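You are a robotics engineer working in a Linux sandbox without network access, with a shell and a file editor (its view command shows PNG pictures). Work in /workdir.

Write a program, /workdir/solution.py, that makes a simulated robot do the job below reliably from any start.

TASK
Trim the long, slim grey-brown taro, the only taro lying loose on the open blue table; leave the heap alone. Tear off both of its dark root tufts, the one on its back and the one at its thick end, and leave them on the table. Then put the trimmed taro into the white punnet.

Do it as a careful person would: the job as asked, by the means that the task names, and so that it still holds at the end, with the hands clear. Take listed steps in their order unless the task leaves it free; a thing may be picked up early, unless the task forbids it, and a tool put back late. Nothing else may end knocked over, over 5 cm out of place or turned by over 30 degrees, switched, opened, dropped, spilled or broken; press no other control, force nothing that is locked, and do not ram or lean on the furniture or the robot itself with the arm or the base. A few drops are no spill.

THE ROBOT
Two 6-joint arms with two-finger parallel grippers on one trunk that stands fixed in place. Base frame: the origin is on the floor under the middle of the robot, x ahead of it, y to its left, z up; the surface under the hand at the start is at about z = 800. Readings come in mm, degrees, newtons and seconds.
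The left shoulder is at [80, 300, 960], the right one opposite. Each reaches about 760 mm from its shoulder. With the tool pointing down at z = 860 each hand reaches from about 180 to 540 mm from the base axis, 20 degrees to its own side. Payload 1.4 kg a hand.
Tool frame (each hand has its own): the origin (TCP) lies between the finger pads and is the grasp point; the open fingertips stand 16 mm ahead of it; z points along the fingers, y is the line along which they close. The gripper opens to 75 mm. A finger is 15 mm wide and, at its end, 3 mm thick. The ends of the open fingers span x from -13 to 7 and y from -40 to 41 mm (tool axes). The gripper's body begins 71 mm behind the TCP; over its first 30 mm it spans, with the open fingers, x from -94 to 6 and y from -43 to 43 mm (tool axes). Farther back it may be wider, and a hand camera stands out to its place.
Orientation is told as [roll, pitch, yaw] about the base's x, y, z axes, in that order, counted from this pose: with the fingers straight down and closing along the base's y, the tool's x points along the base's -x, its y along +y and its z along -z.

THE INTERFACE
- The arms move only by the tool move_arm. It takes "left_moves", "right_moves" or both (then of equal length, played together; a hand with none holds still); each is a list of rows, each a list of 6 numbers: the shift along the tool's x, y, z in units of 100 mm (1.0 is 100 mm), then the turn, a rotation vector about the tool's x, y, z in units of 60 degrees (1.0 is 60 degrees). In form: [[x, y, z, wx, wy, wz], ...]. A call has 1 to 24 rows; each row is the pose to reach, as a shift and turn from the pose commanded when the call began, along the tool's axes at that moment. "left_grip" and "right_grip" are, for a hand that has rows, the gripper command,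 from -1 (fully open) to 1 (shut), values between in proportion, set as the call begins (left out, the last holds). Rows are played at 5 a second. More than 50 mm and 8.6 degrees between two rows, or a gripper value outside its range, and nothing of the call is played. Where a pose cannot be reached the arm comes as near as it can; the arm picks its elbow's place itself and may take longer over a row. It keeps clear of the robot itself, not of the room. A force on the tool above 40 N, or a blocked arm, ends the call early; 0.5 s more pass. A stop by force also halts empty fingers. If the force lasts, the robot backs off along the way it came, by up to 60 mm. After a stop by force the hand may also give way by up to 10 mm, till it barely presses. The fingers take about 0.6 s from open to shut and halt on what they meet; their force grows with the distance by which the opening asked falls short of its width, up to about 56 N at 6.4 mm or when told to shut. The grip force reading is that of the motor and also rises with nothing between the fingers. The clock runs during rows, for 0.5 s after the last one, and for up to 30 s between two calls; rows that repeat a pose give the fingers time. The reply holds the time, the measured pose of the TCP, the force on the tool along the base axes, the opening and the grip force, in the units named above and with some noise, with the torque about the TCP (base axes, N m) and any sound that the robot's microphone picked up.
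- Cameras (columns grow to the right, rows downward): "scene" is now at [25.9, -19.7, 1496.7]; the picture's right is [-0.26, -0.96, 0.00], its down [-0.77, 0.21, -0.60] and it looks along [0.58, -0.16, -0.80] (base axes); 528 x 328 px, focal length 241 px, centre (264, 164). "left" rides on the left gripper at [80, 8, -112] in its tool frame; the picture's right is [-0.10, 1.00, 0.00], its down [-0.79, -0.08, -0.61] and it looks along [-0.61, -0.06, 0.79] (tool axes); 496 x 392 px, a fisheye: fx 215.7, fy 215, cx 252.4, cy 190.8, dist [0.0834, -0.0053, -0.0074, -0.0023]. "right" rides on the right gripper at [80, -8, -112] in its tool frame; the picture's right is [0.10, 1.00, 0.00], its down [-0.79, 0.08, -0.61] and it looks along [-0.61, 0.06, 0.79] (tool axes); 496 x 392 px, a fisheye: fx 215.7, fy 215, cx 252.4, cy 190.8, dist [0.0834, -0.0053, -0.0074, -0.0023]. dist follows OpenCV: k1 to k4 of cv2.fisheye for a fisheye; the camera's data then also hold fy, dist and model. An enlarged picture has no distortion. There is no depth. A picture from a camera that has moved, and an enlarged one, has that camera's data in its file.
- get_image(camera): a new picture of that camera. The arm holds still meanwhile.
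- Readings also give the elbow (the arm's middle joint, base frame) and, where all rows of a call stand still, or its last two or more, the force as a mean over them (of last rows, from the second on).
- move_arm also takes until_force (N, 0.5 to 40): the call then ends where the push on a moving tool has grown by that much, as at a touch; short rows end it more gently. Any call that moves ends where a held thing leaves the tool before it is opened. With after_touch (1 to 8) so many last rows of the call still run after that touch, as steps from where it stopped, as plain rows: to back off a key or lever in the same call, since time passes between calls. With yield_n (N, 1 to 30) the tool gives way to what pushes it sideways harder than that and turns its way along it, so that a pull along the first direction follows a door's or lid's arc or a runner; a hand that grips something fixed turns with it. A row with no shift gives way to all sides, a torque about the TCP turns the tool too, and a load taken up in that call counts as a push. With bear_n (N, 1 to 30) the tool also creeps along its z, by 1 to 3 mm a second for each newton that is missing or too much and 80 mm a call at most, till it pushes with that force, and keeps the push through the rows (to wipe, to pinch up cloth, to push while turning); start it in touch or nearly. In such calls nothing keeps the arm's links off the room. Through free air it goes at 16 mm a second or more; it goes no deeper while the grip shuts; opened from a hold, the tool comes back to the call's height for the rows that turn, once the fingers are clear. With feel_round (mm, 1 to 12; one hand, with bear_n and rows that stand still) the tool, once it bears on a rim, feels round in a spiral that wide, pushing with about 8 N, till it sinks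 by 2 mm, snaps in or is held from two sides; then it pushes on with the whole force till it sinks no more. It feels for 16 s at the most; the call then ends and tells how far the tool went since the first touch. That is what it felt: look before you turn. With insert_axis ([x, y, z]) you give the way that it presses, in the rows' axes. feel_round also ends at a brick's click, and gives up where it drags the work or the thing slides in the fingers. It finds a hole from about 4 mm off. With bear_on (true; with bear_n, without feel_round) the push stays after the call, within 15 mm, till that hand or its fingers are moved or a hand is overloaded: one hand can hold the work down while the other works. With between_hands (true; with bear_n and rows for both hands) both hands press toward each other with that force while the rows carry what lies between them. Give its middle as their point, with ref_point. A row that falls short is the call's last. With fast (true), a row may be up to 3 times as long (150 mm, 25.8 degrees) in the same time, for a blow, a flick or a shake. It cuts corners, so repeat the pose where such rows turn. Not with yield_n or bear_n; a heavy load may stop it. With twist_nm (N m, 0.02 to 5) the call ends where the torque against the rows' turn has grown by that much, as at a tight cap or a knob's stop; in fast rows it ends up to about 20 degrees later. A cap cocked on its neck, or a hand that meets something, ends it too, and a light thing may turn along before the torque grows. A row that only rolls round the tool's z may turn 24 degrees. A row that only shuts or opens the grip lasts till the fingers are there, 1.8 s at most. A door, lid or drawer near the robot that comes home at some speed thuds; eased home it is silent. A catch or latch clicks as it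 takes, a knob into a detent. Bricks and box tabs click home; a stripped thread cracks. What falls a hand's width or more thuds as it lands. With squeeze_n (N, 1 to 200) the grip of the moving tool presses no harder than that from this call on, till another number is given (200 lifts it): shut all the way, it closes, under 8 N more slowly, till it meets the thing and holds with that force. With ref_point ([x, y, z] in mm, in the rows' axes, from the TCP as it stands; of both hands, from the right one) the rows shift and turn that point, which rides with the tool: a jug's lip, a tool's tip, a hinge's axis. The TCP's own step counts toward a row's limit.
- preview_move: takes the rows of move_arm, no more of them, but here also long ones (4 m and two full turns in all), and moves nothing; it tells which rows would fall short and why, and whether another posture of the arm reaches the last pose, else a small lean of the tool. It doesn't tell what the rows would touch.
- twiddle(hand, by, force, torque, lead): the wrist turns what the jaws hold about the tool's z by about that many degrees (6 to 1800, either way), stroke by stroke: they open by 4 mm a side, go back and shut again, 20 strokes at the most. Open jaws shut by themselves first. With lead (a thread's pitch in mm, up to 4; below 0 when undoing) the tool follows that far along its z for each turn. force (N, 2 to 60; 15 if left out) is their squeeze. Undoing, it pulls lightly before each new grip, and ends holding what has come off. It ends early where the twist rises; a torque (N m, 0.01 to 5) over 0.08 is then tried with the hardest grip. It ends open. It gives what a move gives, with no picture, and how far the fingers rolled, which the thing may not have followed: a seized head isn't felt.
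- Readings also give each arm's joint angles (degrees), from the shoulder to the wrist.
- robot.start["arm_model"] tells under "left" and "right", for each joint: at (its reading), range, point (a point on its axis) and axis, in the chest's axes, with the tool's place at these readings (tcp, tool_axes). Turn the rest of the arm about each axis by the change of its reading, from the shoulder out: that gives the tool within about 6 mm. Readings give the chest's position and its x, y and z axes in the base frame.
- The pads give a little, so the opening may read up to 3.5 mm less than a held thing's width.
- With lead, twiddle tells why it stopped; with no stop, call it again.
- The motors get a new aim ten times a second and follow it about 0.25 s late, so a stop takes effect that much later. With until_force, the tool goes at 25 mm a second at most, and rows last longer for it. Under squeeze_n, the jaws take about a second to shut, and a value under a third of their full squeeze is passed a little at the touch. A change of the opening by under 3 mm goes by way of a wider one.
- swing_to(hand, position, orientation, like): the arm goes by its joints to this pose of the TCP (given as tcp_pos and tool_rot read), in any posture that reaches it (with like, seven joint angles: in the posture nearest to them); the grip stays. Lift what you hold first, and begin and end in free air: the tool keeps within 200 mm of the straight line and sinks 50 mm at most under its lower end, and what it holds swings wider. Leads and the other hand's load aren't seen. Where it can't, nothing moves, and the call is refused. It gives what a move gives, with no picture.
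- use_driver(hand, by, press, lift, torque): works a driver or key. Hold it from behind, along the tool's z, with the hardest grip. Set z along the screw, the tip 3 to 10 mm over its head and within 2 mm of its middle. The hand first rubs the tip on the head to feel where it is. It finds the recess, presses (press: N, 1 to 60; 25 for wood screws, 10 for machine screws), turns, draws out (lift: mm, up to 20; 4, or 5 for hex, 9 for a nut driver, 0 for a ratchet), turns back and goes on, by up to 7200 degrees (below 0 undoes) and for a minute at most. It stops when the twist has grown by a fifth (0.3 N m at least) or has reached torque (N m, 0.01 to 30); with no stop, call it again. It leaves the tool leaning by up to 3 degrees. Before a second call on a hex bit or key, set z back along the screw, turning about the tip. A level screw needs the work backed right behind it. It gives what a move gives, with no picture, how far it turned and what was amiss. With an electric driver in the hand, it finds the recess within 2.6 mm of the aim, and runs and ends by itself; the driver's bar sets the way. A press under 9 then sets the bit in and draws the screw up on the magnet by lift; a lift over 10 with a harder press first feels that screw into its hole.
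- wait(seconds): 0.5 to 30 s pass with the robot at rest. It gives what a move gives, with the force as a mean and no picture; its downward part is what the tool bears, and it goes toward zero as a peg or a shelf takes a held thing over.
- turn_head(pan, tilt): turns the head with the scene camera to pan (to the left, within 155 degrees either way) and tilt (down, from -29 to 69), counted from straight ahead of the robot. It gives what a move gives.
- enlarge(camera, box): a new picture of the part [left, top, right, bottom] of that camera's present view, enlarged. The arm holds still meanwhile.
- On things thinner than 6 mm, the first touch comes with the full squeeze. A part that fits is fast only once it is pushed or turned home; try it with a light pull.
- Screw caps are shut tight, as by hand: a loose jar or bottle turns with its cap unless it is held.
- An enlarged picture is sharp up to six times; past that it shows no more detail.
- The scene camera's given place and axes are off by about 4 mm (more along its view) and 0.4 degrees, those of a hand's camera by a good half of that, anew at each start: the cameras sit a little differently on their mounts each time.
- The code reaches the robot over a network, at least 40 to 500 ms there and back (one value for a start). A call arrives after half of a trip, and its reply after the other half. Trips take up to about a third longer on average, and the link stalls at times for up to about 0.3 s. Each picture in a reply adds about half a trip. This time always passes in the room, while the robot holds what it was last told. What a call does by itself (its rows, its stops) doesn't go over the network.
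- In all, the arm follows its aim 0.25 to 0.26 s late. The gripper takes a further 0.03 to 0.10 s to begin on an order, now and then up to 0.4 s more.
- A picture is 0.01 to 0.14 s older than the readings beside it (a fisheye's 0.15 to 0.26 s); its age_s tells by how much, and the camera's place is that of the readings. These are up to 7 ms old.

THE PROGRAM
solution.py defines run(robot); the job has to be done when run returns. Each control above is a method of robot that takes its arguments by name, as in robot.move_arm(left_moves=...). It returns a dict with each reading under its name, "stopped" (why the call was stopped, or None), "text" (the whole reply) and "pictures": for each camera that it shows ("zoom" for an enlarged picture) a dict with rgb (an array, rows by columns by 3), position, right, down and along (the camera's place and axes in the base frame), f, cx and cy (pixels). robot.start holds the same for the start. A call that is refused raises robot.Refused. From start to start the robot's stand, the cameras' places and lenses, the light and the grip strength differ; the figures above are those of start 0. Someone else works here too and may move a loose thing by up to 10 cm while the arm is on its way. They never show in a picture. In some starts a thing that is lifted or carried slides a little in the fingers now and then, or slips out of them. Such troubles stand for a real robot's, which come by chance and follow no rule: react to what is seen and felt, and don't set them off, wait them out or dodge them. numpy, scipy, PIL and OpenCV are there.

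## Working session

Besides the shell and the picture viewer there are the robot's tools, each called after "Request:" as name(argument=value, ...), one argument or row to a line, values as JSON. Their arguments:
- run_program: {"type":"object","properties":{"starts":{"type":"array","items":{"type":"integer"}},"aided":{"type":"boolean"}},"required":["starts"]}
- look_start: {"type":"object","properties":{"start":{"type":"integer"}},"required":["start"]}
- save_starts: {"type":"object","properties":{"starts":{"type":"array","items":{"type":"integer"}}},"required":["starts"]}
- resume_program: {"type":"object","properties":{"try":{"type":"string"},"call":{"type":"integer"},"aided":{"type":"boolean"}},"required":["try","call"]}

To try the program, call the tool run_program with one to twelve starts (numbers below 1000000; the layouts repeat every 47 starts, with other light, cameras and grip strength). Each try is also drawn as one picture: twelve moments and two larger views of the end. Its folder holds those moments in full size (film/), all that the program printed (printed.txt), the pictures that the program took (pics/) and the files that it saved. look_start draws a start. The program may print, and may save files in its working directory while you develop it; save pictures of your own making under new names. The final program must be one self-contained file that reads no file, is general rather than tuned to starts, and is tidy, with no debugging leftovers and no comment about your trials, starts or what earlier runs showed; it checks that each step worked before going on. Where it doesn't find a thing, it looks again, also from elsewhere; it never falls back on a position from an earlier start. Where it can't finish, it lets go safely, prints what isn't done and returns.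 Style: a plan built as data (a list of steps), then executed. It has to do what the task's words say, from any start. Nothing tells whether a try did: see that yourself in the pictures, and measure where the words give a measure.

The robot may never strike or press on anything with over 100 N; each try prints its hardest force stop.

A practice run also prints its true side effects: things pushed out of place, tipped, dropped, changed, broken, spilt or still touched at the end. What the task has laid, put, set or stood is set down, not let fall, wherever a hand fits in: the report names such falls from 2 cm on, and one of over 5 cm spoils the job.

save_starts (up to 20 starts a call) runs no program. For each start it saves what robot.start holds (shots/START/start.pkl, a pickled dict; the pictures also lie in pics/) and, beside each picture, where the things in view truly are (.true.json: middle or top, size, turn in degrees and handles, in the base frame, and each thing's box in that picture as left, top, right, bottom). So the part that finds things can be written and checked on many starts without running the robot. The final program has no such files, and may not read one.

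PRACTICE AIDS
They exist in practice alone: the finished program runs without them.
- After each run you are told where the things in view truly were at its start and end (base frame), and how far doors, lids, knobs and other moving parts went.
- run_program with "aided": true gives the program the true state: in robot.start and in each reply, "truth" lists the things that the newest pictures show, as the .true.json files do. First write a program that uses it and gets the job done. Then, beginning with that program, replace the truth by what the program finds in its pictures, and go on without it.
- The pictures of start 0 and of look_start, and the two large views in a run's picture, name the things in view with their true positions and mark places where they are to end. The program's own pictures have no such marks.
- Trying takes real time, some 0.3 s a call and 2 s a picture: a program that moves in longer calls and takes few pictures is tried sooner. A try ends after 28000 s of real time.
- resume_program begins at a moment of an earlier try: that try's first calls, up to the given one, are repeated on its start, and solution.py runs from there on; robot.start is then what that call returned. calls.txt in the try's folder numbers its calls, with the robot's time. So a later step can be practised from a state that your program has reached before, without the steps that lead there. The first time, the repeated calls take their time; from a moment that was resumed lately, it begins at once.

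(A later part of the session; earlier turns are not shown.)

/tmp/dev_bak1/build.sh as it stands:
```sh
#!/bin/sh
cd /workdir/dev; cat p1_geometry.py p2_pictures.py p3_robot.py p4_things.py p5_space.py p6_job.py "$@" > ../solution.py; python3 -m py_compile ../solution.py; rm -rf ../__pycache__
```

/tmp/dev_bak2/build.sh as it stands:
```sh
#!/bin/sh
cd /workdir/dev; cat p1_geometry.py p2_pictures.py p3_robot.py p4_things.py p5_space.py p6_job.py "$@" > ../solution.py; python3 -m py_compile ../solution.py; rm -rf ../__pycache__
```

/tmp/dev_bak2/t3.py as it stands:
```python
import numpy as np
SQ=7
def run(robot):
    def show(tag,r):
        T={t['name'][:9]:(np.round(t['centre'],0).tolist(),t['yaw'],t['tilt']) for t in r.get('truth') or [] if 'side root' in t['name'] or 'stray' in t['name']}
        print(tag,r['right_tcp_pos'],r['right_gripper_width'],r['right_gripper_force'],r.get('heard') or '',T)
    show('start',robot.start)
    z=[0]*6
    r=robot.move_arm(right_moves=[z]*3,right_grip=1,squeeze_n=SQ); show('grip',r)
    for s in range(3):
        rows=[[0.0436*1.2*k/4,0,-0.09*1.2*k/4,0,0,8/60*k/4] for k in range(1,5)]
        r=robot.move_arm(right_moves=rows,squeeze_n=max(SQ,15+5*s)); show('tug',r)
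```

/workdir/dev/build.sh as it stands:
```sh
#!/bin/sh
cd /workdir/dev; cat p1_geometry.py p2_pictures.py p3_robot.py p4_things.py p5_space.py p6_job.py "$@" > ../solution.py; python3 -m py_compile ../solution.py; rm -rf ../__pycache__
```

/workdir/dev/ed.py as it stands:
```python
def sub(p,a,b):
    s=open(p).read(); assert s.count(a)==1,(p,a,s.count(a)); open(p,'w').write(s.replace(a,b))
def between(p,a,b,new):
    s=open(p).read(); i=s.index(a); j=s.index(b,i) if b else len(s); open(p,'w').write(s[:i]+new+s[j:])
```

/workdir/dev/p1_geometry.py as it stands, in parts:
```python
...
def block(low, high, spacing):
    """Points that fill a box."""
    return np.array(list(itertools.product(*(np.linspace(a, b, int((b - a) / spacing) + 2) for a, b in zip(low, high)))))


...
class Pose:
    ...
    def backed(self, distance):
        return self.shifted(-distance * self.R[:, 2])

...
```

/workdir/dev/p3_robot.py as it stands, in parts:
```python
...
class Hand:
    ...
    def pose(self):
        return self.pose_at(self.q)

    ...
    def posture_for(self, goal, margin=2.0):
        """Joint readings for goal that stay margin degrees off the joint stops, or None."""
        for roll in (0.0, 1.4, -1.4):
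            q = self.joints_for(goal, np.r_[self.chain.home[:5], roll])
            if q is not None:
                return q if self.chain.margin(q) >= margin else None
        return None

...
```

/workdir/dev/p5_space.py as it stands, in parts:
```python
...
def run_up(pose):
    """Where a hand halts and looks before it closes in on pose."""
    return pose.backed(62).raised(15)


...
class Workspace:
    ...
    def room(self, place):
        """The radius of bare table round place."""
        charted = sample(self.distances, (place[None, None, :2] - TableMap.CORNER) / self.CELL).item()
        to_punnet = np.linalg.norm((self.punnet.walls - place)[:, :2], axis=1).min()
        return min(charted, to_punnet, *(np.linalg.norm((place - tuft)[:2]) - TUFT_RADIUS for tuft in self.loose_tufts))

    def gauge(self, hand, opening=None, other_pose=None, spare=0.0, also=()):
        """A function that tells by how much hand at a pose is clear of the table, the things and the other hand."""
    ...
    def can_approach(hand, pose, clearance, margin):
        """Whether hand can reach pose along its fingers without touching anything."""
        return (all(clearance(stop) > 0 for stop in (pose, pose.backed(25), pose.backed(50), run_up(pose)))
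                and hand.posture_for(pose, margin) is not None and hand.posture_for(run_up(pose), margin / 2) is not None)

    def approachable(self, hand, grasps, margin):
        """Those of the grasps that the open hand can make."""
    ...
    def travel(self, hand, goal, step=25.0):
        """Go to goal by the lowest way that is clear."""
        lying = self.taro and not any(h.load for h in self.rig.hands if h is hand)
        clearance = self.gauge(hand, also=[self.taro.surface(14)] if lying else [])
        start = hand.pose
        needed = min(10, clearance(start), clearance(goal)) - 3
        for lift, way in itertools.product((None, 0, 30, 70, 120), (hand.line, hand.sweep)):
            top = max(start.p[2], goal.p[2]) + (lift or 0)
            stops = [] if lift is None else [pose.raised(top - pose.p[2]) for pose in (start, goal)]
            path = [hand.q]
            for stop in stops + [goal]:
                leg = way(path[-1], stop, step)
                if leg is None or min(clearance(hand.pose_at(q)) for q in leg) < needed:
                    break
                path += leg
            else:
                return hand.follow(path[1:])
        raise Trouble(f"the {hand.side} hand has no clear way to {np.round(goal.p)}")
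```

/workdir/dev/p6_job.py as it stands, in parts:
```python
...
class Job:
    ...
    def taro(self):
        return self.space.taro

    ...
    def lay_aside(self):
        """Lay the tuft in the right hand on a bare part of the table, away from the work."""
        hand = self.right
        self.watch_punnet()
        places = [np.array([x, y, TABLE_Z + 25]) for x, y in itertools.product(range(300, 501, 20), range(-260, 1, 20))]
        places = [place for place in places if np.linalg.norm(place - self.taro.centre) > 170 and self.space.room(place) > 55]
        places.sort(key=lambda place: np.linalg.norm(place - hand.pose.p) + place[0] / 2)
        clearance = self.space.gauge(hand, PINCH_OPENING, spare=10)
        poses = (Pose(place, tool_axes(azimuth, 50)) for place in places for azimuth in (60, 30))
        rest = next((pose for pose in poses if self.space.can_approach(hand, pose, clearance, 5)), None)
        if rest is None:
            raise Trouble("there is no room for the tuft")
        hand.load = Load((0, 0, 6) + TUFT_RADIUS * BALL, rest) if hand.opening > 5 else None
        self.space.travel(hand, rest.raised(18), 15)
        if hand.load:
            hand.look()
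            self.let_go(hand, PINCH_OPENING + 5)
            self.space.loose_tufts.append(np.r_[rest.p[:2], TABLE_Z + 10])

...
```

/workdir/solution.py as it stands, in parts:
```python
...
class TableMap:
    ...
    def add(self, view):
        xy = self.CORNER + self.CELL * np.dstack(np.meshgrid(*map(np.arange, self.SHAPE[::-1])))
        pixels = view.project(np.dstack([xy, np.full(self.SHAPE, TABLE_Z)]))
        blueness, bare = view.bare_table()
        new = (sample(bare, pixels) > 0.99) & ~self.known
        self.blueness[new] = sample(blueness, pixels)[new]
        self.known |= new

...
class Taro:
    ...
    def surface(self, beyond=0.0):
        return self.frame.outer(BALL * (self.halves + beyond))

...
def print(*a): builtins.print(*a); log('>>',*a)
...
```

Request:
run_program(
  starts=[116,117,118,119,120,121],
  aided=true,
)

```text
start 116: the program ran to its end; ended at 209 s after 198 calls; force stops 0; side effects: none; picture: runs/053_start116/film.png
truly, at the start (base frame, mm): slim grey stray taro middle [557.0, 126.0, 817.0], turned -90.0 degrees; punnet middle [685.0, -80.0, 827.0], turned -90.0 degrees; right work glove middle [520.0, -396.0, 804.0], turned -94.0 degrees; top root tuft middle [558.0, 124.0, 845.0], turned -90.0 degrees; side root tuft middle [569.0, 91.0, 823.0], turned -90.0 degrees; mud cake middle [623.0, 513.0, 804.0], turned -80.0 degrees; left work glove middle [704.0, -395.0, 804.0], turned -87.0 degrees; mud cake middle [517.0, 644.0, 805.0], turned -105.0 degrees
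truly, at the end (base frame, mm): slim grey stray taro middle [695.0, -78.0, 821.0], turned -169.0 degrees; punnet middle [685.0, -80.0, 827.0], turned -90.0 degrees; right work glove middle [520.0, -396.0, 804.0], turned -94.0 degrees; top root tuft middle [450.0, -84.0, 807.0], turned -104.0 degrees; side root tuft middle [528.0, -39.0, 806.0], turned 133.0 degrees; left work glove middle [704.0, -395.0, 804.0], turned -87.0 degrees; mud cake middle [623.0, 513.0, 804.0], turned -80.0 degrees; mud cake middle [517.0, 644.0, 805.0], turned -105.0 degrees; scrubbing brush middle [847.0, 341.0, 842.0], turned -15.0 degrees
truly, parts that move: kitchen scale tare button slides from 0 (shut) to 2 (open) mm: -0 at the start, -0 to -0 on the way, -0 at the end
Could not hold the taro: (put).
The trimmed taro is in the punnet.

start 117: the program ran to its end; ended at 180 s after 143 calls; force stops 0; side effects: none; picture: runs/053_start117/film.png
truly, at the start (base frame, mm): slim grey stray taro middle [507.0, 76.0, 817.0], turned -90.0 degrees; punnet middle [635.0, -130.0, 827.0], turned -90.0 degrees; right work glove middle [470.0, -446.0, 804.0], turned -94.0 degrees; top root tuft middle [508.0, 74.0, 845.0], turned -90.0 degrees; mud cake middle [573.0, 463.0, 804.0], turned -80.0 degrees; side root tuft middle [519.0, 41.0, 823.0], turned -90.0 degrees; left work glove middle [654.0, -445.0, 804.0], turned -87.0 degrees; mud cake middle [467.0, 594.0, 805.0], turned -105.0 degrees; scrubbing brush middle [797.0, 291.0, 842.0], turned -15.0 degrees; hand brush middle [820.0, -410.0, 839.0], turned -86.0 degrees
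truly, at the end (base frame, mm): slim grey stray taro middle [647.0, -129.0, 821.0], turned -171.0 degrees; punnet middle [635.0, -130.0, 827.0], turned -90.0 degrees; right work glove middle [470.0, -446.0, 804.0], turned -94.0 degrees; top root tuft middle [394.0, -116.0, 807.0], turned -123.0 degrees; side root tuft middle [477.0, -88.0, 806.0], turned 126.0 degrees; mud cake middle [573.0, 463.0, 804.0], turned -80.0 degrees; left work glove middle [654.0, -445.0, 804.0], turned -87.0 degrees; mud cake middle [467.0, 594.0, 805.0], turned -105.0 degrees; scrubbing brush middle [797.0, 291.0, 842.0], turned -15.0 degrees; hand brush middle [820.0, -410.0, 839.0], turned -86.0 degrees
truly, parts that move: kitchen scale tare button slides from 0 (shut) to 2 (open) mm: -0 at the start, -0 to -0 on the way, -0 at the end
Could not hold the taro: the taro is not where it was.
The trimmed taro is in the punnet.

start 118: the program ran to its end; ended at 220 s after 200 calls; force stops 0; side effects: none; picture: runs/053_start118/film.png
truly, at the start (base frame, mm): slim grey stray taro middle [507.0, 126.0, 817.0], turned -90.0 degrees; punnet middle [635.0, -80.0, 827.0], turned -90.0 degrees; right work glove middle [470.0, -396.0, 804.0], turned -94.0 degrees; top root tuft middle [508.0, 124.0, 845.0], turned -90.0 degrees; side root tuft middle [519.0, 91.0, 823.0], turned -90.0 degrees; left work glove middle [654.0, -395.0, 804.0], turned -87.0 degrees; mud cake middle [573.0, 513.0, 804.0], turned -80.0 degrees; mud cake middle [467.0, 644.0, 805.0], turned -105.0 degrees; scrubbing brush middle [797.0, 341.0, 842.0], turned -15.0 degrees; hand brush middle [820.0, -360.0, 839.0], turned -86.0 degrees
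truly, at the end (base frame, mm): slim grey stray taro middle [646.0, -80.0, 821.0], turned -174.0 degrees; punnet middle [635.0, -80.0, 827.0], turned -90.0 degrees; right work glove middle [470.0, -396.0, 804.0], turned -94.0 degrees; top root tuft middle [387.0, -58.0, 807.0], turned -121.0 degrees; side root tuft middle [478.0, -57.0, 806.0], turned 122.0 degrees; mud cake middle [573.0, 513.0, 804.0], turned -80.0 degrees; left work glove middle [654.0, -395.0, 804.0], turned -87.0 degrees; mud cake middle [467.0, 644.0, 805.0], turned -105.0 degrees; scrubbing brush middle [797.0, 341.0, 842.0], turned -15.0 degrees; hand brush middle [820.0, -360.0, 839.0], turned -86.0 degrees
truly, parts that move: kitchen scale tare button slides from 0 (shut) to 2 (open) mm: -0 at the start, -0 to -0 on the way, -0 at the end
Could not present the tufts: the taro has slipped out of the left hand.
Could not put the taro into the punnet: the taro has slipped out of the right hand.
The trimmed taro is in the punnet.

start 119: the program ran to its end; ended at 282 s after 181 calls; force stops 0; side effects: none; picture: runs/053_start119/film.png
truly, at the start (base frame, mm): slim grey stray taro middle [457.0, 76.0, 817.0], turned -90.0 degrees; punnet middle [585.0, -130.0, 827.0], turned -90.0 degrees; right work glove middle [420.0, -446.0, 804.0], turned -94.0 degrees; mud cake middle [523.0, 463.0, 804.0], turned -80.0 degrees; top root tuft middle [458.0, 74.0, 845.0], turned -90.0 degrees; left work glove middle [604.0, -445.0, 804.0], turned -87.0 degrees; side root tuft middle [469.0, 41.0, 823.0], turned -90.0 degrees; mud cake middle [417.0, 594.0, 805.0], turned -105.0 degrees; scrubbing brush middle [747.0, 291.0, 842.0], turned -15.0 degrees; hand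 brush middle [770.0, -410.0, 839.0], turned -86.0 degrees; muddy taro middle [804.0, 480.0, 818.0], turned -50.0 degrees
truly, at the end (base frame, mm): slim grey stray taro middle [601.0, -118.0, 821.0], turned -169.0 degrees; punnet middle [586.0, -130.0, 827.0], turned -90.0 degrees; right work glove middle [420.0, -446.0, 804.0], turned -94.0 degrees; mud cake middle [523.0, 463.0, 804.0], turned -80.0 degrees; top root tuft middle [360.0, -63.0, 807.0], turned -104.0 degrees; left work glove middle [604.0, -445.0, 804.0], turned -87.0 degrees; side root tuft middle [465.0, -33.0, 806.0], turned 119.0 degrees; mud cake middle [417.0, 594.0, 805.0], turned -105.0 degrees; scrubbing brush middle [747.0, 291.0, 842.0], turned -15.0 degrees; hand brush middle [770.0, -410.0, 839.0], turned -86.0 degrees; muddy taro middle [804.0, 480.0, 818.0], turned -50.0 degrees; mud cake middle [383.0, 745.0, 805.0], turned -90.0 degrees
truly, parts that move: kitchen scale tare button slides from 0 (shut) to 2 (open) mm: -0 at the start, -0 to -0 on the way, -0 at the end
Could not hold the taro: (put).
The trimmed taro is in the punnet.

start 120: the program ran to its end; ended at 219 s after 186 calls; force stops 0; side effects: none; picture: runs/053_start120/film.png
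truly, at the start (base frame, mm): slim grey stray taro middle [507.0, 176.0, 817.0], turned -90.0 degrees; punnet middle [635.0, -30.0, 827.0], turned -90.0 degrees; right work glove middle [470.0, -346.0, 804.0], turned -94.0 degrees; top root tuft middle [508.0, 174.0, 845.0], turned -90.0 degrees; side root tuft middle [519.0, 141.0, 823.0], turned -90.0 degrees; left work glove middle [654.0, -345.0, 804.0], turned -87.0 degrees; mud cake middle [573.0, 563.0, 804.0], turned -80.0 degrees; mud cake middle [467.0, 694.0, 805.0], turned -105.0 degrees; scrubbing brush middle [797.0, 391.0, 842.0], turned -15.0 degrees; hand brush middle [820.0, -310.0, 839.0], turned -86.0 degrees
truly, at the end (base frame, mm): slim grey stray taro middle [646.0, -28.0, 821.0], turned -167.0 degrees; punnet middle [635.0, -30.0, 827.0], turned -90.0 degrees; right work glove middle [470.0, -346.0, 804.0], turned -94.0 degrees; left work glove middle [654.0, -345.0, 804.0], turned -87.0 degrees; top root tuft middle [387.0, -23.0, 807.0], turned -130.0 degrees; side root tuft middle [465.0, -6.0, 806.0], turned 132.0 degrees; mud cake middle [573.0, 563.0, 804.0], turned -80.0 degrees; mud cake middle [467.0, 694.0, 805.0], turned -105.0 degrees; scrubbing brush middle [797.0, 391.0, 842.0], turned -15.0 degrees; hand brush middle [820.0, -310.0, 839.0], turned -86.0 degrees
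truly, parts that move: kitchen scale tare button slides from 0 (shut) to 2 (open) mm: -0 at the start, -0 to -0 on the way, -0 at the end
Could not hold the taro: (put).
The trimmed taro is in the punnet.

start 121: the program ran to its end; ended at 228 s after 192 calls; force stops 0; side effects: slim grey stray taro was let fall 4 cm into its place; picture: runs/053_start121/film.png
truly, at the start (base frame, mm): slim grey stray taro middle [457.0, 126.0, 817.0], turned -90.0 degrees; punnet middle [585.0, -80.0, 827.0], turned -90.0 degrees; right work glove middle [420.0, -396.0, 804.0], turned -94.0 degrees; top root tuft middle [458.0, 124.0, 845.0], turned -90.0 degrees; side root tuft middle [469.0, 91.0, 823.0], turned -90.0 degrees; left work glove middle [604.0, -395.0, 804.0], turned -87.0 degrees; mud cake middle [523.0, 513.0, 804.0], turned -80.0 degrees; scrubbing brush middle [747.0, 341.0, 842.0], turned -15.0 degrees; mud cake middle [417.0, 644.0, 805.0], turned -105.0 degrees; hand brush middle [770.0, -360.0, 839.0], turned -86.0 degrees
truly, at the end (base frame, mm): slim grey stray taro middle [596.0, -76.0, 821.0], turned -160.0 degrees; punnet middle [585.0, -80.0, 827.0], turned -90.0 degrees; right work glove middle [420.0, -396.0, 804.0], turned -94.0 degrees; top root tuft middle [319.0, 162.0, 809.0], turned -47.0 degrees; left work glove middle [604.0, -395.0, 804.0], turned -87.0 degrees; mud cake middle [523.0, 513.0, 804.0], turned -80.0 degrees; side root tuft middle [403.0, 2.0, 806.0], turned 120.0 degrees; scrubbing brush middle [747.0, 341.0, 842.0], turned -15.0 degrees; mud cake middle [417.0, 644.0, 805.0], turned -105.0 degrees; hand brush middle [770.0, -360.0, 839.0], turned -86.0 degrees
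truly, parts that move: kitchen scale tare button slides from 0 (shut) to 2 (open) mm: -0 at the start, -0 to -0 on the way, -0 at the end
Could not hold the taro: (put).
Could not put the taro into the punnet: the taro has slipped out of the right hand.
The trimmed taro is in the punnet.
```

```bash
cd /workdir/dev && ./build.sh && cd .. && wc solution.py && awk 'length>120{print FILENAME":"NR": "length}' solution.py; python3 -m pyflakes solution.py 2>&1 | head; python3 - <<'EOF'
import ast,re
src=open('/workdir/solution.py').read()
t=ast.parse(src)
names=set()
for n in ast.walk(t):
    if isinstance(n,(ast.FunctionDef,ast.ClassDef)): names.add(n.name)
    if isinstance(n,ast.Attribute) and isinstance(n.ctx,ast.Store): names.add(n.attr)
    if isinstance(n,ast.Name) and isinstance(n.ctx,ast.Store): names.add(n.id)
    if isinstance(n,ast.arg): names.add(n.arg)
for n in sorted(names):
    if len(re.findall(r'\b'+n+r'\b',src))<2: print('unused',n)
EOF
grep -n "#" solution.py | grep -v -- "-------"
```

```text
 1399  7343 65478 solution.py
solution.py:60: 121
solution.py:895: 122
solution.py:1241: 126
python3.13: No module named pyflakes
unused __matmul__
unused run
272:    ROUNDS = ((20, 40, 20, 5.0), (16, 10, 16, 2.0), (14, 4, 12, 1.0))  # patch, reach, spacing, tolerance
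372:        self.q, self.lag = self.chain.home, np.zeros(6)  # the joints as read, and how far their command leads them
374:        self.bias = np.zeros(9)  # six joint offsets and a shift
462:        # After a stop, and for two calls after falling short, the command is known no better than by the readings.
557:        self.pops = 0  # a tuft pops as it tears off
692:            stretch = sight[:2] / sight[2] * radius / 2  # a slanting view draws the outline out along it
738:Tuft = namedtuple("Tuft", "kind local normal")  # its middle and the way it stands out, in the taro's frame
808:Load = namedtuple("Load", "points rest")  # its shape in the tool frame, and a tool pose that sets it on the table
811:PINCH_OPENING, NIP_OPENING = 40.0, 17.5  # round a tuft, and a little less than its width
927:    HEADINGS = (-108, -100, -116)  # ways for the thick end to point that suit both hands
942:    # Looking
1054:    # Taking and letting go
1154:    # Trimming
1263:            # What lies loose beside the taro stays behind when the taro is lifted away.
1288:    # Packing
1361:# After trouble the plan starts over; a step is left out once the job has reached the state named by unless.
```

```bash
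cd /workdir/dev && python3 - <<'EOF'
from ed import *
sub('p1_geometry.py','''    return np.array(list(itertools.product(*(np.linspace(a, b, int((b - a) / spacing) + 2) for a, b in zip(low, high)))))
''','''    ticks = [np.linspace(a, b, int((b - a) / spacing) + 2) for a, b in zip(low, high)]
    return np.array(list(itertools.product(*ticks)))
''')
sub('p5_space.py','''        return (all(clearance(stop) > 0 for stop in (pose, pose.backed(25), pose.backed(50), run_up(pose)))
                and hand.posture_for(pose, margin) is not None and hand.posture_for(run_up(pose), margin / 2) is not None)
''','''        return (all(clearance(stop) > 0 for stop in (pose, pose.backed(25), pose.backed(50), run_up(pose)))
                and hand.posture_for(pose, margin) is not None
                and hand.posture_for(run_up(pose), margin / 2) is not None)
''')
sub('p6_job.py','''        places = [place for place in places if np.linalg.norm(place - self.taro.centre) > 170 and self.space.room(place) > 55]
''','''        places = [place for place in places
                  if np.linalg.norm(place - self.taro.centre) > 170 and self.space.room(place) > 55]
''')
sub('p3_robot.py','''        # After a stop, and for two calls after falling short, the command is known no better than by the readings.
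''','''        # A stop or a row that falls short resets the robot's command, which is then taken from the readings.
''')
sub('p5_space.py','''        lying = self.taro and not any(h.load for h in self.rig.hands if h is hand)
        clearance = self.gauge(hand, also=[self.taro.surface(14)] if lying else [])
''','''        clearance = self.gauge(hand, also=[self.taro.surface(14)] if self.taro and not hand.load else [])
''')
EOF
./build.sh && cd .. && awk 'length>120{print FILENAME":"NR": "length}' solution.py; cp -r dev /tmp/dev_bak3; md5sum solution.py
```

```text
d22b0fae694b076b2f8f3b59f3bf86a9  solution.py
```

Request:
run_program(
  starts=[300,301,302,303,304,305,306,307,308,309,310,311],
)

```text
start 300: the program ran to its end; ended at 192 s after 147 calls; force stops 0; side effects: none; picture: runs/054_start300/film.png
truly, at the start (base frame, mm): slim grey stray taro middle [507.0, 126.0, 817.0], turned -90.0 degrees; punnet middle [635.0, -80.0, 827.0], turned -90.0 degrees; right work glove middle [470.0, -396.0, 804.0], turned -94.0 degrees; top root tuft middle [508.0, 124.0, 845.0], turned -90.0 degrees; side root tuft middle [519.0, 91.0, 823.0], turned -90.0 degrees; left work glove middle [654.0, -395.0, 804.0], turned -87.0 degrees; mud cake middle [573.0, 513.0, 804.0], turned -80.0 degrees; mud cake middle [467.0, 644.0, 805.0], turned -105.0 degrees; scrubbing brush middle [797.0, 341.0, 842.0], turned -15.0 degrees; hand brush middle [820.0, -360.0, 839.0], turned -86.0 degrees
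truly, at the end (base frame, mm): slim grey stray taro middle [650.0, -79.0, 821.0], turned -170.0 degrees; punnet middle [635.0, -80.0, 827.0], turned -90.0 degrees; right work glove middle [470.0, -396.0, 804.0], turned -94.0 degrees; top root tuft middle [411.0, -67.0, 807.0], turned -92.0 degrees; left work glove middle [654.0, -395.0, 804.0], turned -87.0 degrees; mud cake middle [573.0, 513.0, 804.0], turned -80.0 degrees; side root tuft middle [512.0, -36.0, 806.0], turned 127.0 degrees; mud cake middle [467.0, 644.0, 805.0], turned -105.0 degrees; scrubbing brush middle [797.0, 341.0, 842.0], turned -15.0 degrees; hand brush middle [820.0, -360.0, 839.0], turned -86.0 degrees
truly, parts that move: kitchen scale tare button slides from 0 (shut) to 2 (open) mm: -0 at the start, -0 to -0 on the way, -0 at the end
The trimmed taro is in the punnet.

start 301: the program ran to its end; ended at 140 s after 133 calls; force stops 0; side effects: none; picture: runs/054_start301/film.png
truly, at the start (base frame, mm): slim grey stray taro middle [457.0, 76.0, 817.0], turned -90.0 degrees; punnet middle [585.0, -130.0, 827.0], turned -90.0 degrees; right work glove middle [420.0, -446.0, 804.0], turned -94.0 degrees; mud cake middle [523.0, 463.0, 804.0], turned -80.0 degrees; top root tuft middle [458.0, 74.0, 845.0], turned -90.0 degrees; left work glove middle [604.0, -445.0, 804.0], turned -87.0 degrees; side root tuft middle [469.0, 41.0, 823.0], turned -90.0 degrees; mud cake middle [417.0, 594.0, 805.0], turned -105.0 degrees; scrubbing brush middle [747.0, 291.0, 842.0], turned -15.0 degrees; hand brush middle [770.0, -410.0, 839.0], turned -86.0 degrees; muddy taro middle [804.0, 480.0, 818.0], turned -50.0 degrees
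truly, at the end (base frame, mm): slim grey stray taro middle [602.0, -130.0, 821.0], turned -168.0 degrees; punnet middle [585.0, -130.0, 827.0], turned -90.0 degrees; right work glove middle [420.0, -446.0, 804.0], turned -94.0 degrees; top root tuft middle [349.0, -99.0, 807.0], turned -96.0 degrees; mud cake middle [523.0, 463.0, 804.0], turned -80.0 degrees; side root tuft middle [478.0, -84.0, 806.0], turned 107.0 degrees; left work glove middle [604.0, -445.0, 804.0], turned -87.0 degrees; mud cake middle [417.0, 594.0, 805.0], turned -105.0 degrees; scrubbing brush middle [747.0, 291.0, 842.0], turned -15.0 degrees; hand brush middle [770.0, -410.0, 839.0], turned -86.0 degrees; muddy taro middle [804.0, 480.0, 818.0], turned -50.0 degrees
truly, parts that move: kitchen scale tare button slides from 0 (shut) to 2 (open) mm: -0 at the start, -0 to -0 on the way, -0 at the end
The trimmed taro is in the punnet.

start 302: the program ran to its end; ended at 277 s after 188 calls; force stops 0; side effects: none; picture: runs/054_start302/film.png
truly, at the start (base frame, mm): slim grey stray taro middle [507.0, 176.0, 817.0], turned -90.0 degrees; punnet middle [635.0, -30.0, 827.0], turned -90.0 degrees; right work glove middle [470.0, -346.0, 804.0], turned -94.0 degrees; top root tuft middle [508.0, 174.0, 845.0], turned -90.0 degrees; side root tuft middle [519.0, 141.0, 823.0], turned -90.0 degrees; left work glove middle [654.0, -345.0, 804.0], turned -87.0 degrees; mud cake middle [573.0, 563.0, 804.0], turned -80.0 degrees; scrubbing brush middle [797.0, 391.0, 842.0], turned -15.0 degrees; mud cake middle [467.0, 694.0, 805.0], turned -105.0 degrees; hand brush middle [820.0, -310.0, 839.0], turned -86.0 degrees
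truly, at the end (base frame, mm): slim grey stray taro middle [651.0, -26.0, 821.0], turned -164.0 degrees; punnet middle [636.0, -29.0, 827.0], turned -90.0 degrees; right work glove middle [470.0, -346.0, 804.0], turned -94.0 degrees; top root tuft middle [387.0, -96.0, 807.0], turned -91.0 degrees; left work glove middle [654.0, -345.0, 804.0], turned -87.0 degrees; side root tuft middle [471.0, -48.0, 806.0], turned 135.0 degrees; mud cake middle [573.0, 563.0, 804.0], turned -80.0 degrees; scrubbing brush middle [797.0, 391.0, 842.0], turned -15.0 degrees; mud cake middle [467.0, 694.0, 805.0], turned -105.0 degrees; hand brush middle [820.0, -310.0, 839.0], turned -86.0 degrees
truly, parts that move: kitchen scale tare button slides from 0 (shut) to 2 (open) mm: -0 at the start, -0 to -0 on the way, -0 at the end
Could not tear off the back tuft: the tuft does not come off.
The trimmed taro is in the punnet.

start 303: the program ran to its end; ended at 137 s after 129 calls; force stops 0; side effects: none; picture: runs/054_start303/film.png
truly, at the start (base frame, mm): slim grey stray taro middle [457.0, 126.0, 817.0], turned -90.0 degrees; punnet middle [585.0, -80.0, 827.0], turned -90.0 degrees; right work glove middle [420.0, -396.0, 804.0], turned -94.0 degrees; top root tuft middle [458.0, 124.0, 845.0], turned -90.0 degrees; side root tuft middle [469.0, 91.0, 823.0], turned -90.0 degrees; left work glove middle [604.0, -395.0, 804.0], turned -87.0 degrees; mud cake middle [523.0, 513.0, 804.0], turned -80.0 degrees; scrubbing brush middle [747.0, 341.0, 842.0], turned -15.0 degrees; mud cake middle [417.0, 644.0, 805.0], turned -105.0 degrees; hand brush middle [770.0, -360.0, 839.0], turned -86.0 degrees
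truly, at the end (base frame, mm): slim grey stray taro middle [599.0, -76.0, 821.0], turned -166.0 degrees; punnet middle [586.0, -80.0, 827.0], turned -90.0 degrees; right work glove middle [420.0, -396.0, 804.0], turned -94.0 degrees; left work glove middle [604.0, -395.0, 804.0], turned -87.0 degrees; mud cake middle [523.0, 513.0, 804.0], turned -80.0 degrees; top root tuft middle [359.0, -55.0, 807.0], turned -127.0 degrees; side root tuft middle [448.0, -29.0, 806.0], turned 134.0 degrees; mud cake middle [417.0, 644.0, 805.0], turned -105.0 degrees; scrubbing brush middle [747.0, 341.0, 842.0], turned -15.0 degrees; hand brush middle [770.0, -360.0, 839.0], turned -86.0 degrees
truly, parts that move: kitchen scale tare button slides from 0 (shut) to 2 (open) mm: -0 at the start, -0 to -0 on the way, -0 at the end
The trimmed taro is in the punnet.

start 304: the program ran to its end; ended at 179 s after 140 calls; force stops 0; side effects: none; picture: runs/054_start304/film.png
truly, at the start (base frame, mm): slim grey stray taro middle [557.0, 126.0, 817.0], turned -90.0 degrees; punnet middle [685.0, -80.0, 827.0], turned -90.0 degrees; right work glove middle [520.0, -396.0, 804.0], turned -94.0 degrees; top root tuft middle [558.0, 124.0, 845.0], turned -90.0 degrees; side root tuft middle [569.0, 91.0, 823.0], turned -90.0 degrees; mud cake middle [623.0, 513.0, 804.0], turned -80.0 degrees; left work glove middle [704.0, -395.0, 804.0], turned -87.0 degrees; mud cake middle [517.0, 644.0, 805.0], turned -105.0 degrees
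truly, at the end (base frame, mm): slim grey stray taro middle [703.0, -72.0, 821.0], turned -168.0 degrees; punnet middle [686.0, -80.0, 827.0], turned -90.0 degrees; right work glove middle [520.0, -396.0, 804.0], turned -94.0 degrees; top root tuft middle [443.0, -126.0, 807.0], turned -73.0 degrees; side root tuft middle [521.0, -145.0, 806.0], turned 118.0 degrees; left work glove middle [704.0, -395.0, 804.0], turned -87.0 degrees; mud cake middle [623.0, 513.0, 804.0], turned -80.0 degrees
truly, parts that move: kitchen scale tare button slides from 0 (shut) to 2 (open) mm: -0 at the start, -0 to -0 on the way, -0 at the end
The trimmed taro is in the punnet.

start 305: the program ran to its end; ended at 190 s after 164 calls; force stops 0; side effects: none; picture: runs/054_start305/film.png
truly, at the start (base frame, mm): slim grey stray taro middle [507.0, 76.0, 817.0], turned -90.0 degrees; punnet middle [635.0, -130.0, 827.0], turned -90.0 degrees; right work glove middle [470.0, -446.0, 804.0], turned -94.0 degrees; mud cake middle [573.0, 463.0, 804.0], turned -80.0 degrees; top root tuft middle [508.0, 74.0, 845.0], turned -90.0 degrees; side root tuft middle [519.0, 41.0, 823.0], turned -90.0 degrees; left work glove middle [654.0, -445.0, 804.0], turned -87.0 degrees; mud cake middle [467.0, 594.0, 805.0], turned -105.0 degrees; scrubbing brush middle [797.0, 291.0, 842.0], turned -15.0 degrees
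truly, at the end (base frame, mm): slim grey stray taro middle [648.0, -128.0, 821.0], turned -162.0 degrees; punnet middle [635.0, -130.0, 827.0], turned -90.0 degrees; right work glove middle [470.0, -446.0, 804.0], turned -94.0 degrees; side root tuft middle [425.0, -123.0, 806.0], turned 132.0 degrees; mud cake middle [573.0, 463.0, 804.0], turned -80.0 degrees; top root tuft middle [389.0, 46.0, 809.0], turned 58.0 degrees; left work glove middle [654.0, -445.0, 804.0], turned -87.0 degrees; mud cake middle [467.0, 594.0, 805.0], turned -105.0 degrees; scrubbing brush middle [797.0, 291.0, 842.0], turned -15.0 degrees
truly, parts that move: kitchen scale tare button slides from 0 (shut) to 2 (open) mm: -0 at the start, -0 to -0 on the way, -0 at the end
Could not tear off the back tuft: the tuft does not come off.
The trimmed taro is in the punnet.

start 306: the program ran to its end; ended at 178 s after 145 calls; force stops 0; side effects: none; picture: runs/054_start306/film.png
truly, at the start (base frame, mm): slim grey stray taro middle [507.0, 126.0, 817.0], turned -90.0 degrees; punnet middle [635.0, -80.0, 827.0], turned -90.0 degrees; right work glove middle [470.0, -396.0, 804.0], turned -94.0 degrees; top root tuft middle [508.0, 124.0, 845.0], turned -90.0 degrees; side root tuft middle [519.0, 91.0, 823.0], turned -90.0 degrees; left work glove middle [654.0, -395.0, 804.0], turned -87.0 degrees; mud cake middle [573.0, 513.0, 804.0], turned -80.0 degrees; mud cake middle [467.0, 644.0, 805.0], turned -105.0 degrees; scrubbing brush middle [797.0, 341.0, 842.0], turned -15.0 degrees; hand brush middle [820.0, -360.0, 839.0], turned -86.0 degrees
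truly, at the end (base frame, mm): slim grey stray taro middle [653.0, -75.0, 821.0], turned -171.0 degrees; punnet middle [636.0, -79.0, 827.0], turned -90.0 degrees; right work glove middle [470.0, -396.0, 804.0], turned -94.0 degrees; top root tuft middle [397.0, -76.0, 807.0], turned -83.0 degrees; left work glove middle [654.0, -395.0, 804.0], turned -87.0 degrees; side root tuft middle [513.0, -47.0, 806.0], turned 43.0 degrees; mud cake middle [573.0, 513.0, 804.0], turned -80.0 degrees; mud cake middle [467.0, 644.0, 805.0], turned -105.0 degrees; scrubbing brush middle [797.0, 341.0, 842.0], turned -15.0 degrees; hand brush middle [820.0, -360.0, 839.0], turned -86.0 degrees
truly, parts that move: kitchen scale tare button slides from 0 (shut) to 2 (open) mm: -0 at the start, -0 to -0 on the way, -0 at the end
The trimmed taro is in the punnet.

start 307: the program ran to its end; ended at 156 s after 131 calls; force stops 0; side effects: none; picture: runs/054_start307/film.png
truly, at the start (base frame, mm): slim grey stray taro middle [457.0, 76.0, 817.0], turned -90.0 degrees; punnet middle [585.0, -130.0, 827.0], turned -90.0 degrees; right work glove middle [420.0, -446.0, 804.0], turned -94.0 degrees; mud cake middle [523.0, 463.0, 804.0], turned -80.0 degrees; top root tuft middle [458.0, 74.0, 845.0], turned -90.0 degrees; left work glove middle [604.0, -445.0, 804.0], turned -87.0 degrees; side root tuft middle [469.0, 41.0, 823.0], turned -90.0 degrees; mud cake middle [417.0, 594.0, 805.0], turned -105.0 degrees; scrubbing brush middle [747.0, 291.0, 842.0], turned -15.0 degrees; hand brush middle [770.0, -410.0, 839.0], turned -86.0 degrees; muddy taro middle [804.0, 480.0, 818.0], turned -50.0 degrees
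truly, at the end (base frame, mm): slim grey stray taro middle [599.0, -129.0, 821.0], turned -171.0 degrees; punnet middle [585.0, -130.0, 827.0], turned -90.0 degrees; right work glove middle [420.0, -446.0, 804.0], turned -94.0 degrees; side root tuft middle [429.0, -107.0, 806.0], turned 133.0 degrees; top root tuft middle [351.0, -105.0, 807.0], turned -108.0 degrees; mud cake middle [523.0, 463.0, 804.0], turned -80.0 degrees; left work glove middle [604.0, -445.0, 804.0], turned -87.0 degrees; mud cake middle [417.0, 594.0, 805.0], turned -105.0 degrees; scrubbing brush middle [747.0, 291.0, 842.0], turned -15.0 degrees; hand brush middle [770.0, -410.0, 839.0], turned -86.0 degrees; muddy taro middle [804.0, 480.0, 818.0], turned -50.0 degrees
truly, parts that move: kitchen scale tare button slides from 0 (shut) to 2 (open) mm: -0 at the start, -0 to -0 on the way, -0 at the end
The trimmed taro is in the punnet.

start 308: the program ran to its end; ended at 213 s after 148 calls; force stops 0; side effects: none; picture: runs/054_start308/film.png
truly, at the start (base frame, mm): slim grey stray taro middle [507.0, 176.0, 817.0], turned -90.0 degrees; punnet middle [635.0, -30.0, 827.0], turned -90.0 degrees; right work glove middle [470.0, -346.0, 804.0], turned -94.0 degrees; top root tuft middle [508.0, 174.0, 845.0], turned -90.0 degrees; side root tuft middle [519.0, 141.0, 823.0], turned -90.0 degrees; left work glove middle [654.0, -345.0, 804.0], turned -87.0 degrees; mud cake middle [573.0, 563.0, 804.0], turned -80.0 degrees; mud cake middle [467.0, 694.0, 805.0], turned -105.0 degrees; scrubbing brush middle [797.0, 391.0, 842.0], turned -15.0 degrees; hand brush middle [820.0, -310.0, 839.0], turned -86.0 degrees
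truly, at the end (base frame, mm): slim grey stray taro middle [649.0, -27.0, 821.0], turned -165.0 degrees; punnet middle [635.0, -30.0, 827.0], turned -90.0 degrees; right work glove middle [470.0, -346.0, 804.0], turned -94.0 degrees; top root tuft middle [394.0, -61.0, 807.0], turned -84.0 degrees; left work glove middle [654.0, -345.0, 804.0], turned -87.0 degrees; side root tuft middle [509.0, -29.0, 806.0], turned 93.0 degrees; mud cake middle [573.0, 563.0, 804.0], turned -80.0 degrees; mud cake middle [467.0, 694.0, 805.0], turned -105.0 degrees; scrubbing brush middle [797.0, 391.0, 842.0], turned -15.0 degrees; hand brush middle [820.0, -310.0, 839.0], turned -86.0 degrees
truly, parts that move: kitchen scale tare button slides from 0 (shut) to 2 (open) mm: -0 at the start, -0 to -0 on the way, -0 at the end
The trimmed taro is in the punnet.

start 309: the program ran to its end; ended at 166 s after 137 calls; force stops 0; side effects: none; picture: runs/054_start309/film.png
truly, at the start (base frame, mm): slim grey stray taro middle [457.0, 126.0, 817.0], turned -90.0 degrees; punnet middle [585.0, -80.0, 827.0], turned -90.0 degrees; right work glove middle [420.0, -396.0, 804.0], turned -94.0 degrees; top root tuft middle [458.0, 124.0, 845.0], turned -90.0 degrees; side root tuft middle [469.0, 91.0, 823.0], turned -90.0 degrees; left work glove middle [604.0, -395.0, 804.0], turned -87.0 degrees; mud cake middle [523.0, 513.0, 804.0], turned -80.0 degrees; mud cake middle [417.0, 644.0, 805.0], turned -105.0 degrees; scrubbing brush middle [747.0, 341.0, 842.0], turned -15.0 degrees; hand brush middle [770.0, -360.0, 839.0], turned -86.0 degrees
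truly, at the end (base frame, mm): slim grey stray taro middle [598.0, -76.0, 821.0], turned -167.0 degrees; punnet middle [585.0, -80.0, 827.0], turned -90.0 degrees; right work glove middle [420.0, -396.0, 804.0], turned -94.0 degrees; left work glove middle [604.0, -395.0, 804.0], turned -87.0 degrees; top root tuft middle [349.0, -68.0, 807.0], turned -57.0 degrees; mud cake middle [523.0, 513.0, 804.0], turned -80.0 degrees; side root tuft middle [433.0, -48.0, 806.0], turned 129.0 degrees; scrubbing brush middle [747.0, 341.0, 842.0], turned -15.0 degrees; mud cake middle [417.0, 644.0, 805.0], turned -105.0 degrees; hand brush middle [770.0, -360.0, 839.0], turned -86.0 degrees
truly, parts that move: kitchen scale tare button slides from 0 (shut) to 2 (open) mm: -0 at the start, -0 to -0 on the way, -0 at the end
The trimmed taro is in the punnet.

start 310: the program ran to its end; ended at 149 s after 141 calls; force stops 0; side effects: none; picture: runs/054_start310/film.png
truly, at the start (base frame, mm): slim grey stray taro middle [557.0, 126.0, 817.0], turned -90.0 degrees; punnet middle [685.0, -80.0, 827.0], turned -90.0 degrees; right work glove middle [520.0, -396.0, 804.0], turned -94.0 degrees; top root tuft middle [558.0, 124.0, 845.0], turned -90.0 degrees; side root tuft middle [569.0, 91.0, 823.0], turned -90.0 degrees; mud cake middle [623.0, 513.0, 804.0], turned -80.0 degrees; left work glove middle [704.0, -395.0, 804.0], turned -87.0 degrees; mud cake middle [517.0, 644.0, 805.0], turned -105.0 degrees; scrubbing brush middle [847.0, 341.0, 842.0], turned -15.0 degrees
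truly, at the end (base frame, mm): slim grey stray taro middle [701.0, -71.0, 821.0], turned -169.0 degrees; punnet middle [685.0, -80.0, 827.0], turned -90.0 degrees; right work glove middle [520.0, -396.0, 804.0], turned -94.0 degrees; top root tuft middle [459.0, -145.0, 807.0], turned -78.0 degrees; side root tuft middle [529.0, -173.0, 806.0], turned 130.0 degrees; mud cake middle [623.0, 513.0, 804.0], turned -80.0 degrees; left work glove middle [704.0, -395.0, 804.0], turned -87.0 degrees; mud cake middle [517.0, 644.0, 805.0], turned -105.0 degrees; scrubbing brush middle [847.0, 341.0, 842.0], turned -15.0 degrees
truly, parts that move: kitchen scale tare button slides from 0 (shut) to 2 (open) mm: -0 at the start, -0 to -0 on the way, -0 at the end
The trimmed taro is in the punnet.

start 311: the program ran to its end; ended at 160 s after 144 calls; force stops 0; side effects: none; picture: runs/054_start311/film.png
truly, at the start (base frame, mm): slim grey stray taro middle [507.0, 76.0, 817.0], turned -90.0 degrees; punnet middle [635.0, -130.0, 827.0], turned -90.0 degrees; right work glove middle [470.0, -446.0, 804.0], turned -94.0 degrees; mud cake middle [573.0, 463.0, 804.0], turned -80.0 degrees; top root tuft middle [508.0, 74.0, 845.0], turned -90.0 degrees; side root tuft middle [519.0, 41.0, 823.0], turned -90.0 degrees; left work glove middle [654.0, -445.0, 804.0], turned -87.0 degrees; mud cake middle [467.0, 594.0, 805.0], turned -105.0 degrees; scrubbing brush middle [797.0, 291.0, 842.0], turned -15.0 degrees; hand brush middle [820.0, -410.0, 839.0], turned -86.0 degrees
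truly, at the end (base frame, mm): slim grey stray taro middle [644.0, -122.0, 821.0], turned -173.0 degrees; punnet middle [635.0, -130.0, 827.0], turned -90.0 degrees; right work glove middle [470.0, -446.0, 804.0], turned -94.0 degrees; top root tuft middle [392.0, -148.0, 807.0], turned -118.0 degrees; side root tuft middle [493.0, -125.0, 806.0], turned 130.0 degrees; mud cake middle [573.0, 463.0, 804.0], turned -80.0 degrees; left work glove middle [654.0, -445.0, 804.0], turned -87.0 degrees; mud cake middle [467.0, 594.0, 805.0], turned -105.0 degrees; scrubbing brush middle [797.0, 291.0, 842.0], turned -15.0 degrees; hand brush middle [820.0, -410.0, 839.0], turned -86.0 degrees
truly, parts that move: kitchen scale tare button slides from 0 (shut) to 2 (open) mm: -0 at the start, -0 to -0 on the way, -0 at the end
The trimmed taro is in the punnet.
```

View /workdir/runs/054_start305/film.png

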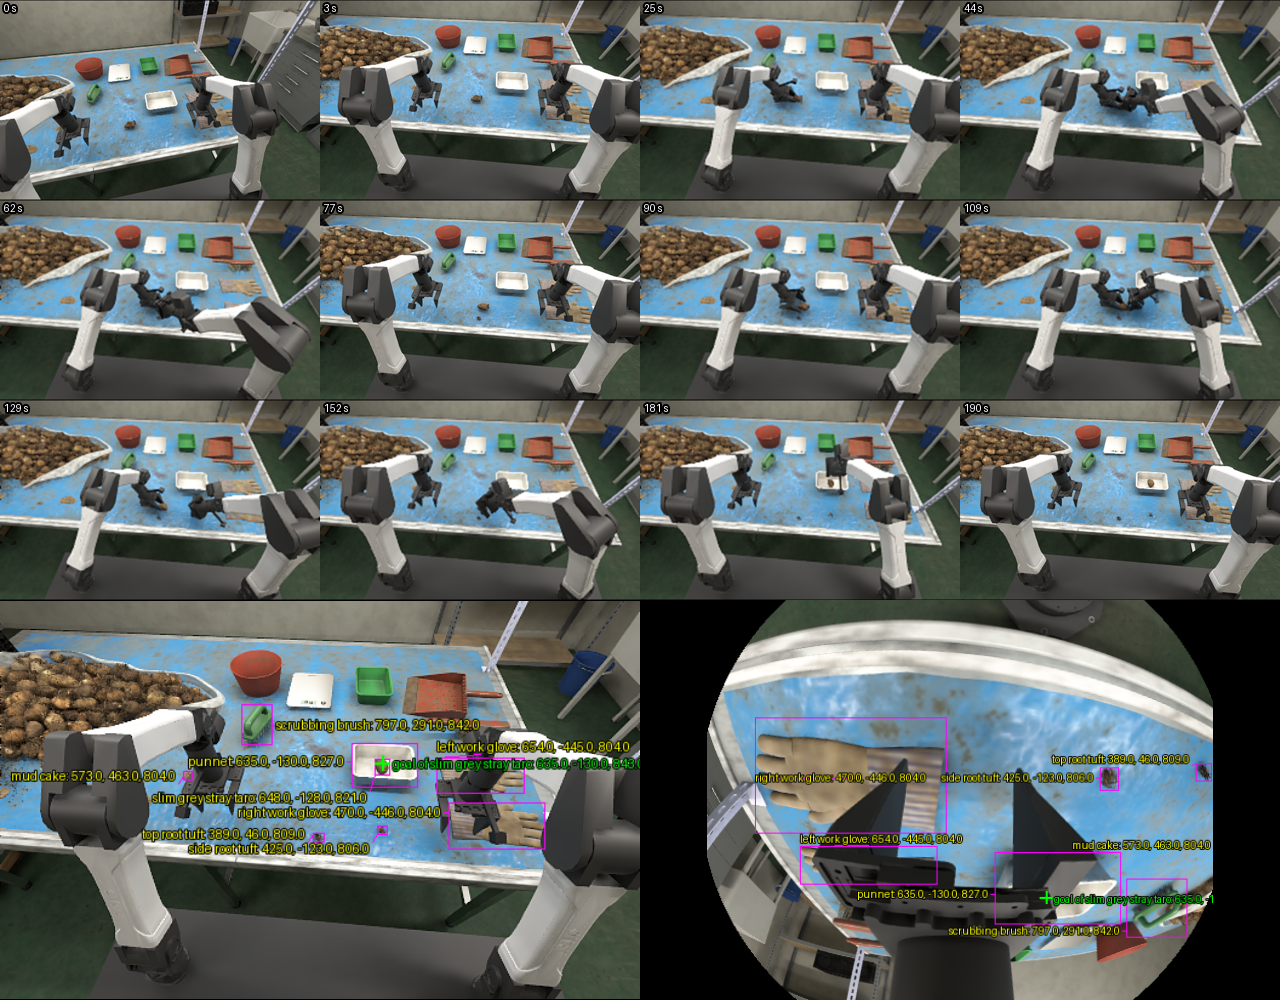

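```bash
cd /workdir/runs; ls 054_start305; sed -n 48,75p 054_start305/calls.txt | cut -c1-200; echo; sed -n 48,80p 054_start302/calls.txt | cut -c1-200; cd ../dev; cat t3.py t4.py t5.py
```

```text
calls.txt
film
film.png
pics
printed.txt
solution.py
48 45.3 s move_arm
49 45.5 s get_image
50 47.2 s move_arm
51 48.3 s move_arm
52 49.8 s move_arm
53 51.1 s move_arm
54 52.6 s move_arm
55 54.1 s move_arm
56 55.6 s move_arm
57 57.1 s move_arm
58 58.6 s move_arm
59 60.1 s move_arm
60 61.5 s move_arm
61 65.4 s move_arm
62 67.3 s move_arm
63 68.8 s move_arm
64 71.5 s move_arm
65 75.4 s move_arm
66 76.9 s move_arm
67 77.1 s get_image
68 77.4 s enlarge
69 77.8 s enlarge
70 78.1 s get_image
71 78.4 s enlarge
72 78.8 s enlarge
73 79.1 s enlarge
74 79.4 s enlarge
75 83.6 s move_arm

48 60.0 s move_arm
49 61.3 s move_arm
50 61.7 s get_image
51 63.6 s move_arm
52 65.9 s move_arm
53 67.5 s move_arm
54 69.2 s move_arm
55 71.4 s move_arm
56 73.0 s move_arm
57 74.8 s move_arm
58 76.5 s move_arm
59 78.2 s move_arm
60 79.9 s move_arm
61 84.4 s move_arm
62 86.6 s move_arm
63 88.3 s move_arm
64 91.0 s move_arm
65 95.1 s move_arm
66 96.8 s move_arm
67 97.2 s get_image
68 97.8 s enlarge
69 98.5 s enlarge
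70 99.2 s get_image
71 99.8 s enlarge
72 100.4 s enlarge
73 104.8 s move_arm
74 105.2 s get_image
75 106.3 s enlarge
76 108.3 s move_arm
77 109.6 s move_arm
78 110.1 s get_image
79 111.1 s enlarge
80 114.0 s move_arm
import numpy as np
W=17.5
def run(robot):
    def show(tag,r):
        T=[(*np.round(t['centre']).astype(int).tolist(),int(t['yaw']),t['tilt']) for t in r.get('truth') or [] if 'side root' in t['name']]
        print(tag,r['right_gripper_width'],r['right_gripper_force'],r.get('heard') or '',*T,end=' | ')
    show('start',robot.start)
    z=[0]*6
    r=robot.move_arm(right_moves=[z]*2,right_grip=1-2*W/75,squeeze_n=200); show('grip',r)
    r=robot.move_arm(right_moves=[z]*2,right_grip=1,squeeze_n=12); show('shut',r)
    rows=[[0.0436*2.4*k/4,0,-0.09*2.4*k/4,0,0,0] for k in range(1,5)]
    r=robot.move_arm(right_moves=rows); show('tug',r)
import numpy as np
W=17.5
def run(robot):
    def show(tag,r):
        T=[(*np.round(t['centre']).astype(int).tolist(),int(t['yaw']),t['tilt']) for t in r.get('truth') or [] if 'side root' in t['name']]
        print(tag,r['right_gripper_width'],r['right_gripper_force'],r.get('heard') or '',*T,end=' | ')
    show('start',robot.start)
    z=[0]*6
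    p=np.array(robot.start['right_tcp_pos']); r=robot.move_arm(right_moves=[[-0.0643*.2,0,0.0766*.2,0,0,0],[-0.0643*.35,0,0.0766*.35,0,0,0]]); print(np.round(r['right_tcp_pos']-p,1))
    r=robot.move_arm(right_moves=[z]*2,right_grip=1-2*W/75,squeeze_n=200); show('grip',r)
    r=robot.move_arm(right_moves=[z]*2,right_grip=1,squeeze_n=12); show('shut',r)
    rows=[[0.0436*2.4*k/4,0,-0.09*2.4*k/4,0,0,0] for k in range(1,5)]
    r=robot.move_arm(right_moves=rows); show('tug',r)
import numpy as np
W=17.5; SIDE=1
def run(robot):
    def show(tag,r):
        T=[(*np.round(t['centre']).astype(int).tolist(),int(t['yaw']),t['tilt']) for t in r.get('truth') or [] if 'top root' in t['name'] or 'stray' in t['name']]
        print(tag,r['right_tcp_pos'],r['right_gripper_width'],r['right_gripper_force'],r.get('heard') or '',*T)
    show('start',robot.start)
    z=[0]*6
    r=robot.move_arm(right_moves=[z]*2,right_grip=1-2*W/75,squeeze_n=200); show('grip',r)
    r=robot.move_arm(right_moves=[z]*2,right_grip=1,squeeze_n=12); show('shut',r)
    up=np.array([-0.89,0,-0.45]); d=0.05*up+0.10*SIDE*np.array([0,1,0])
    for i in range(3):
        r=robot.move_arm(right_moves=[[*(d*k/4).tolist(),0,0,0] for k in range(1,5)]); show('tug',r)
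        if r.get('heard'): break
```

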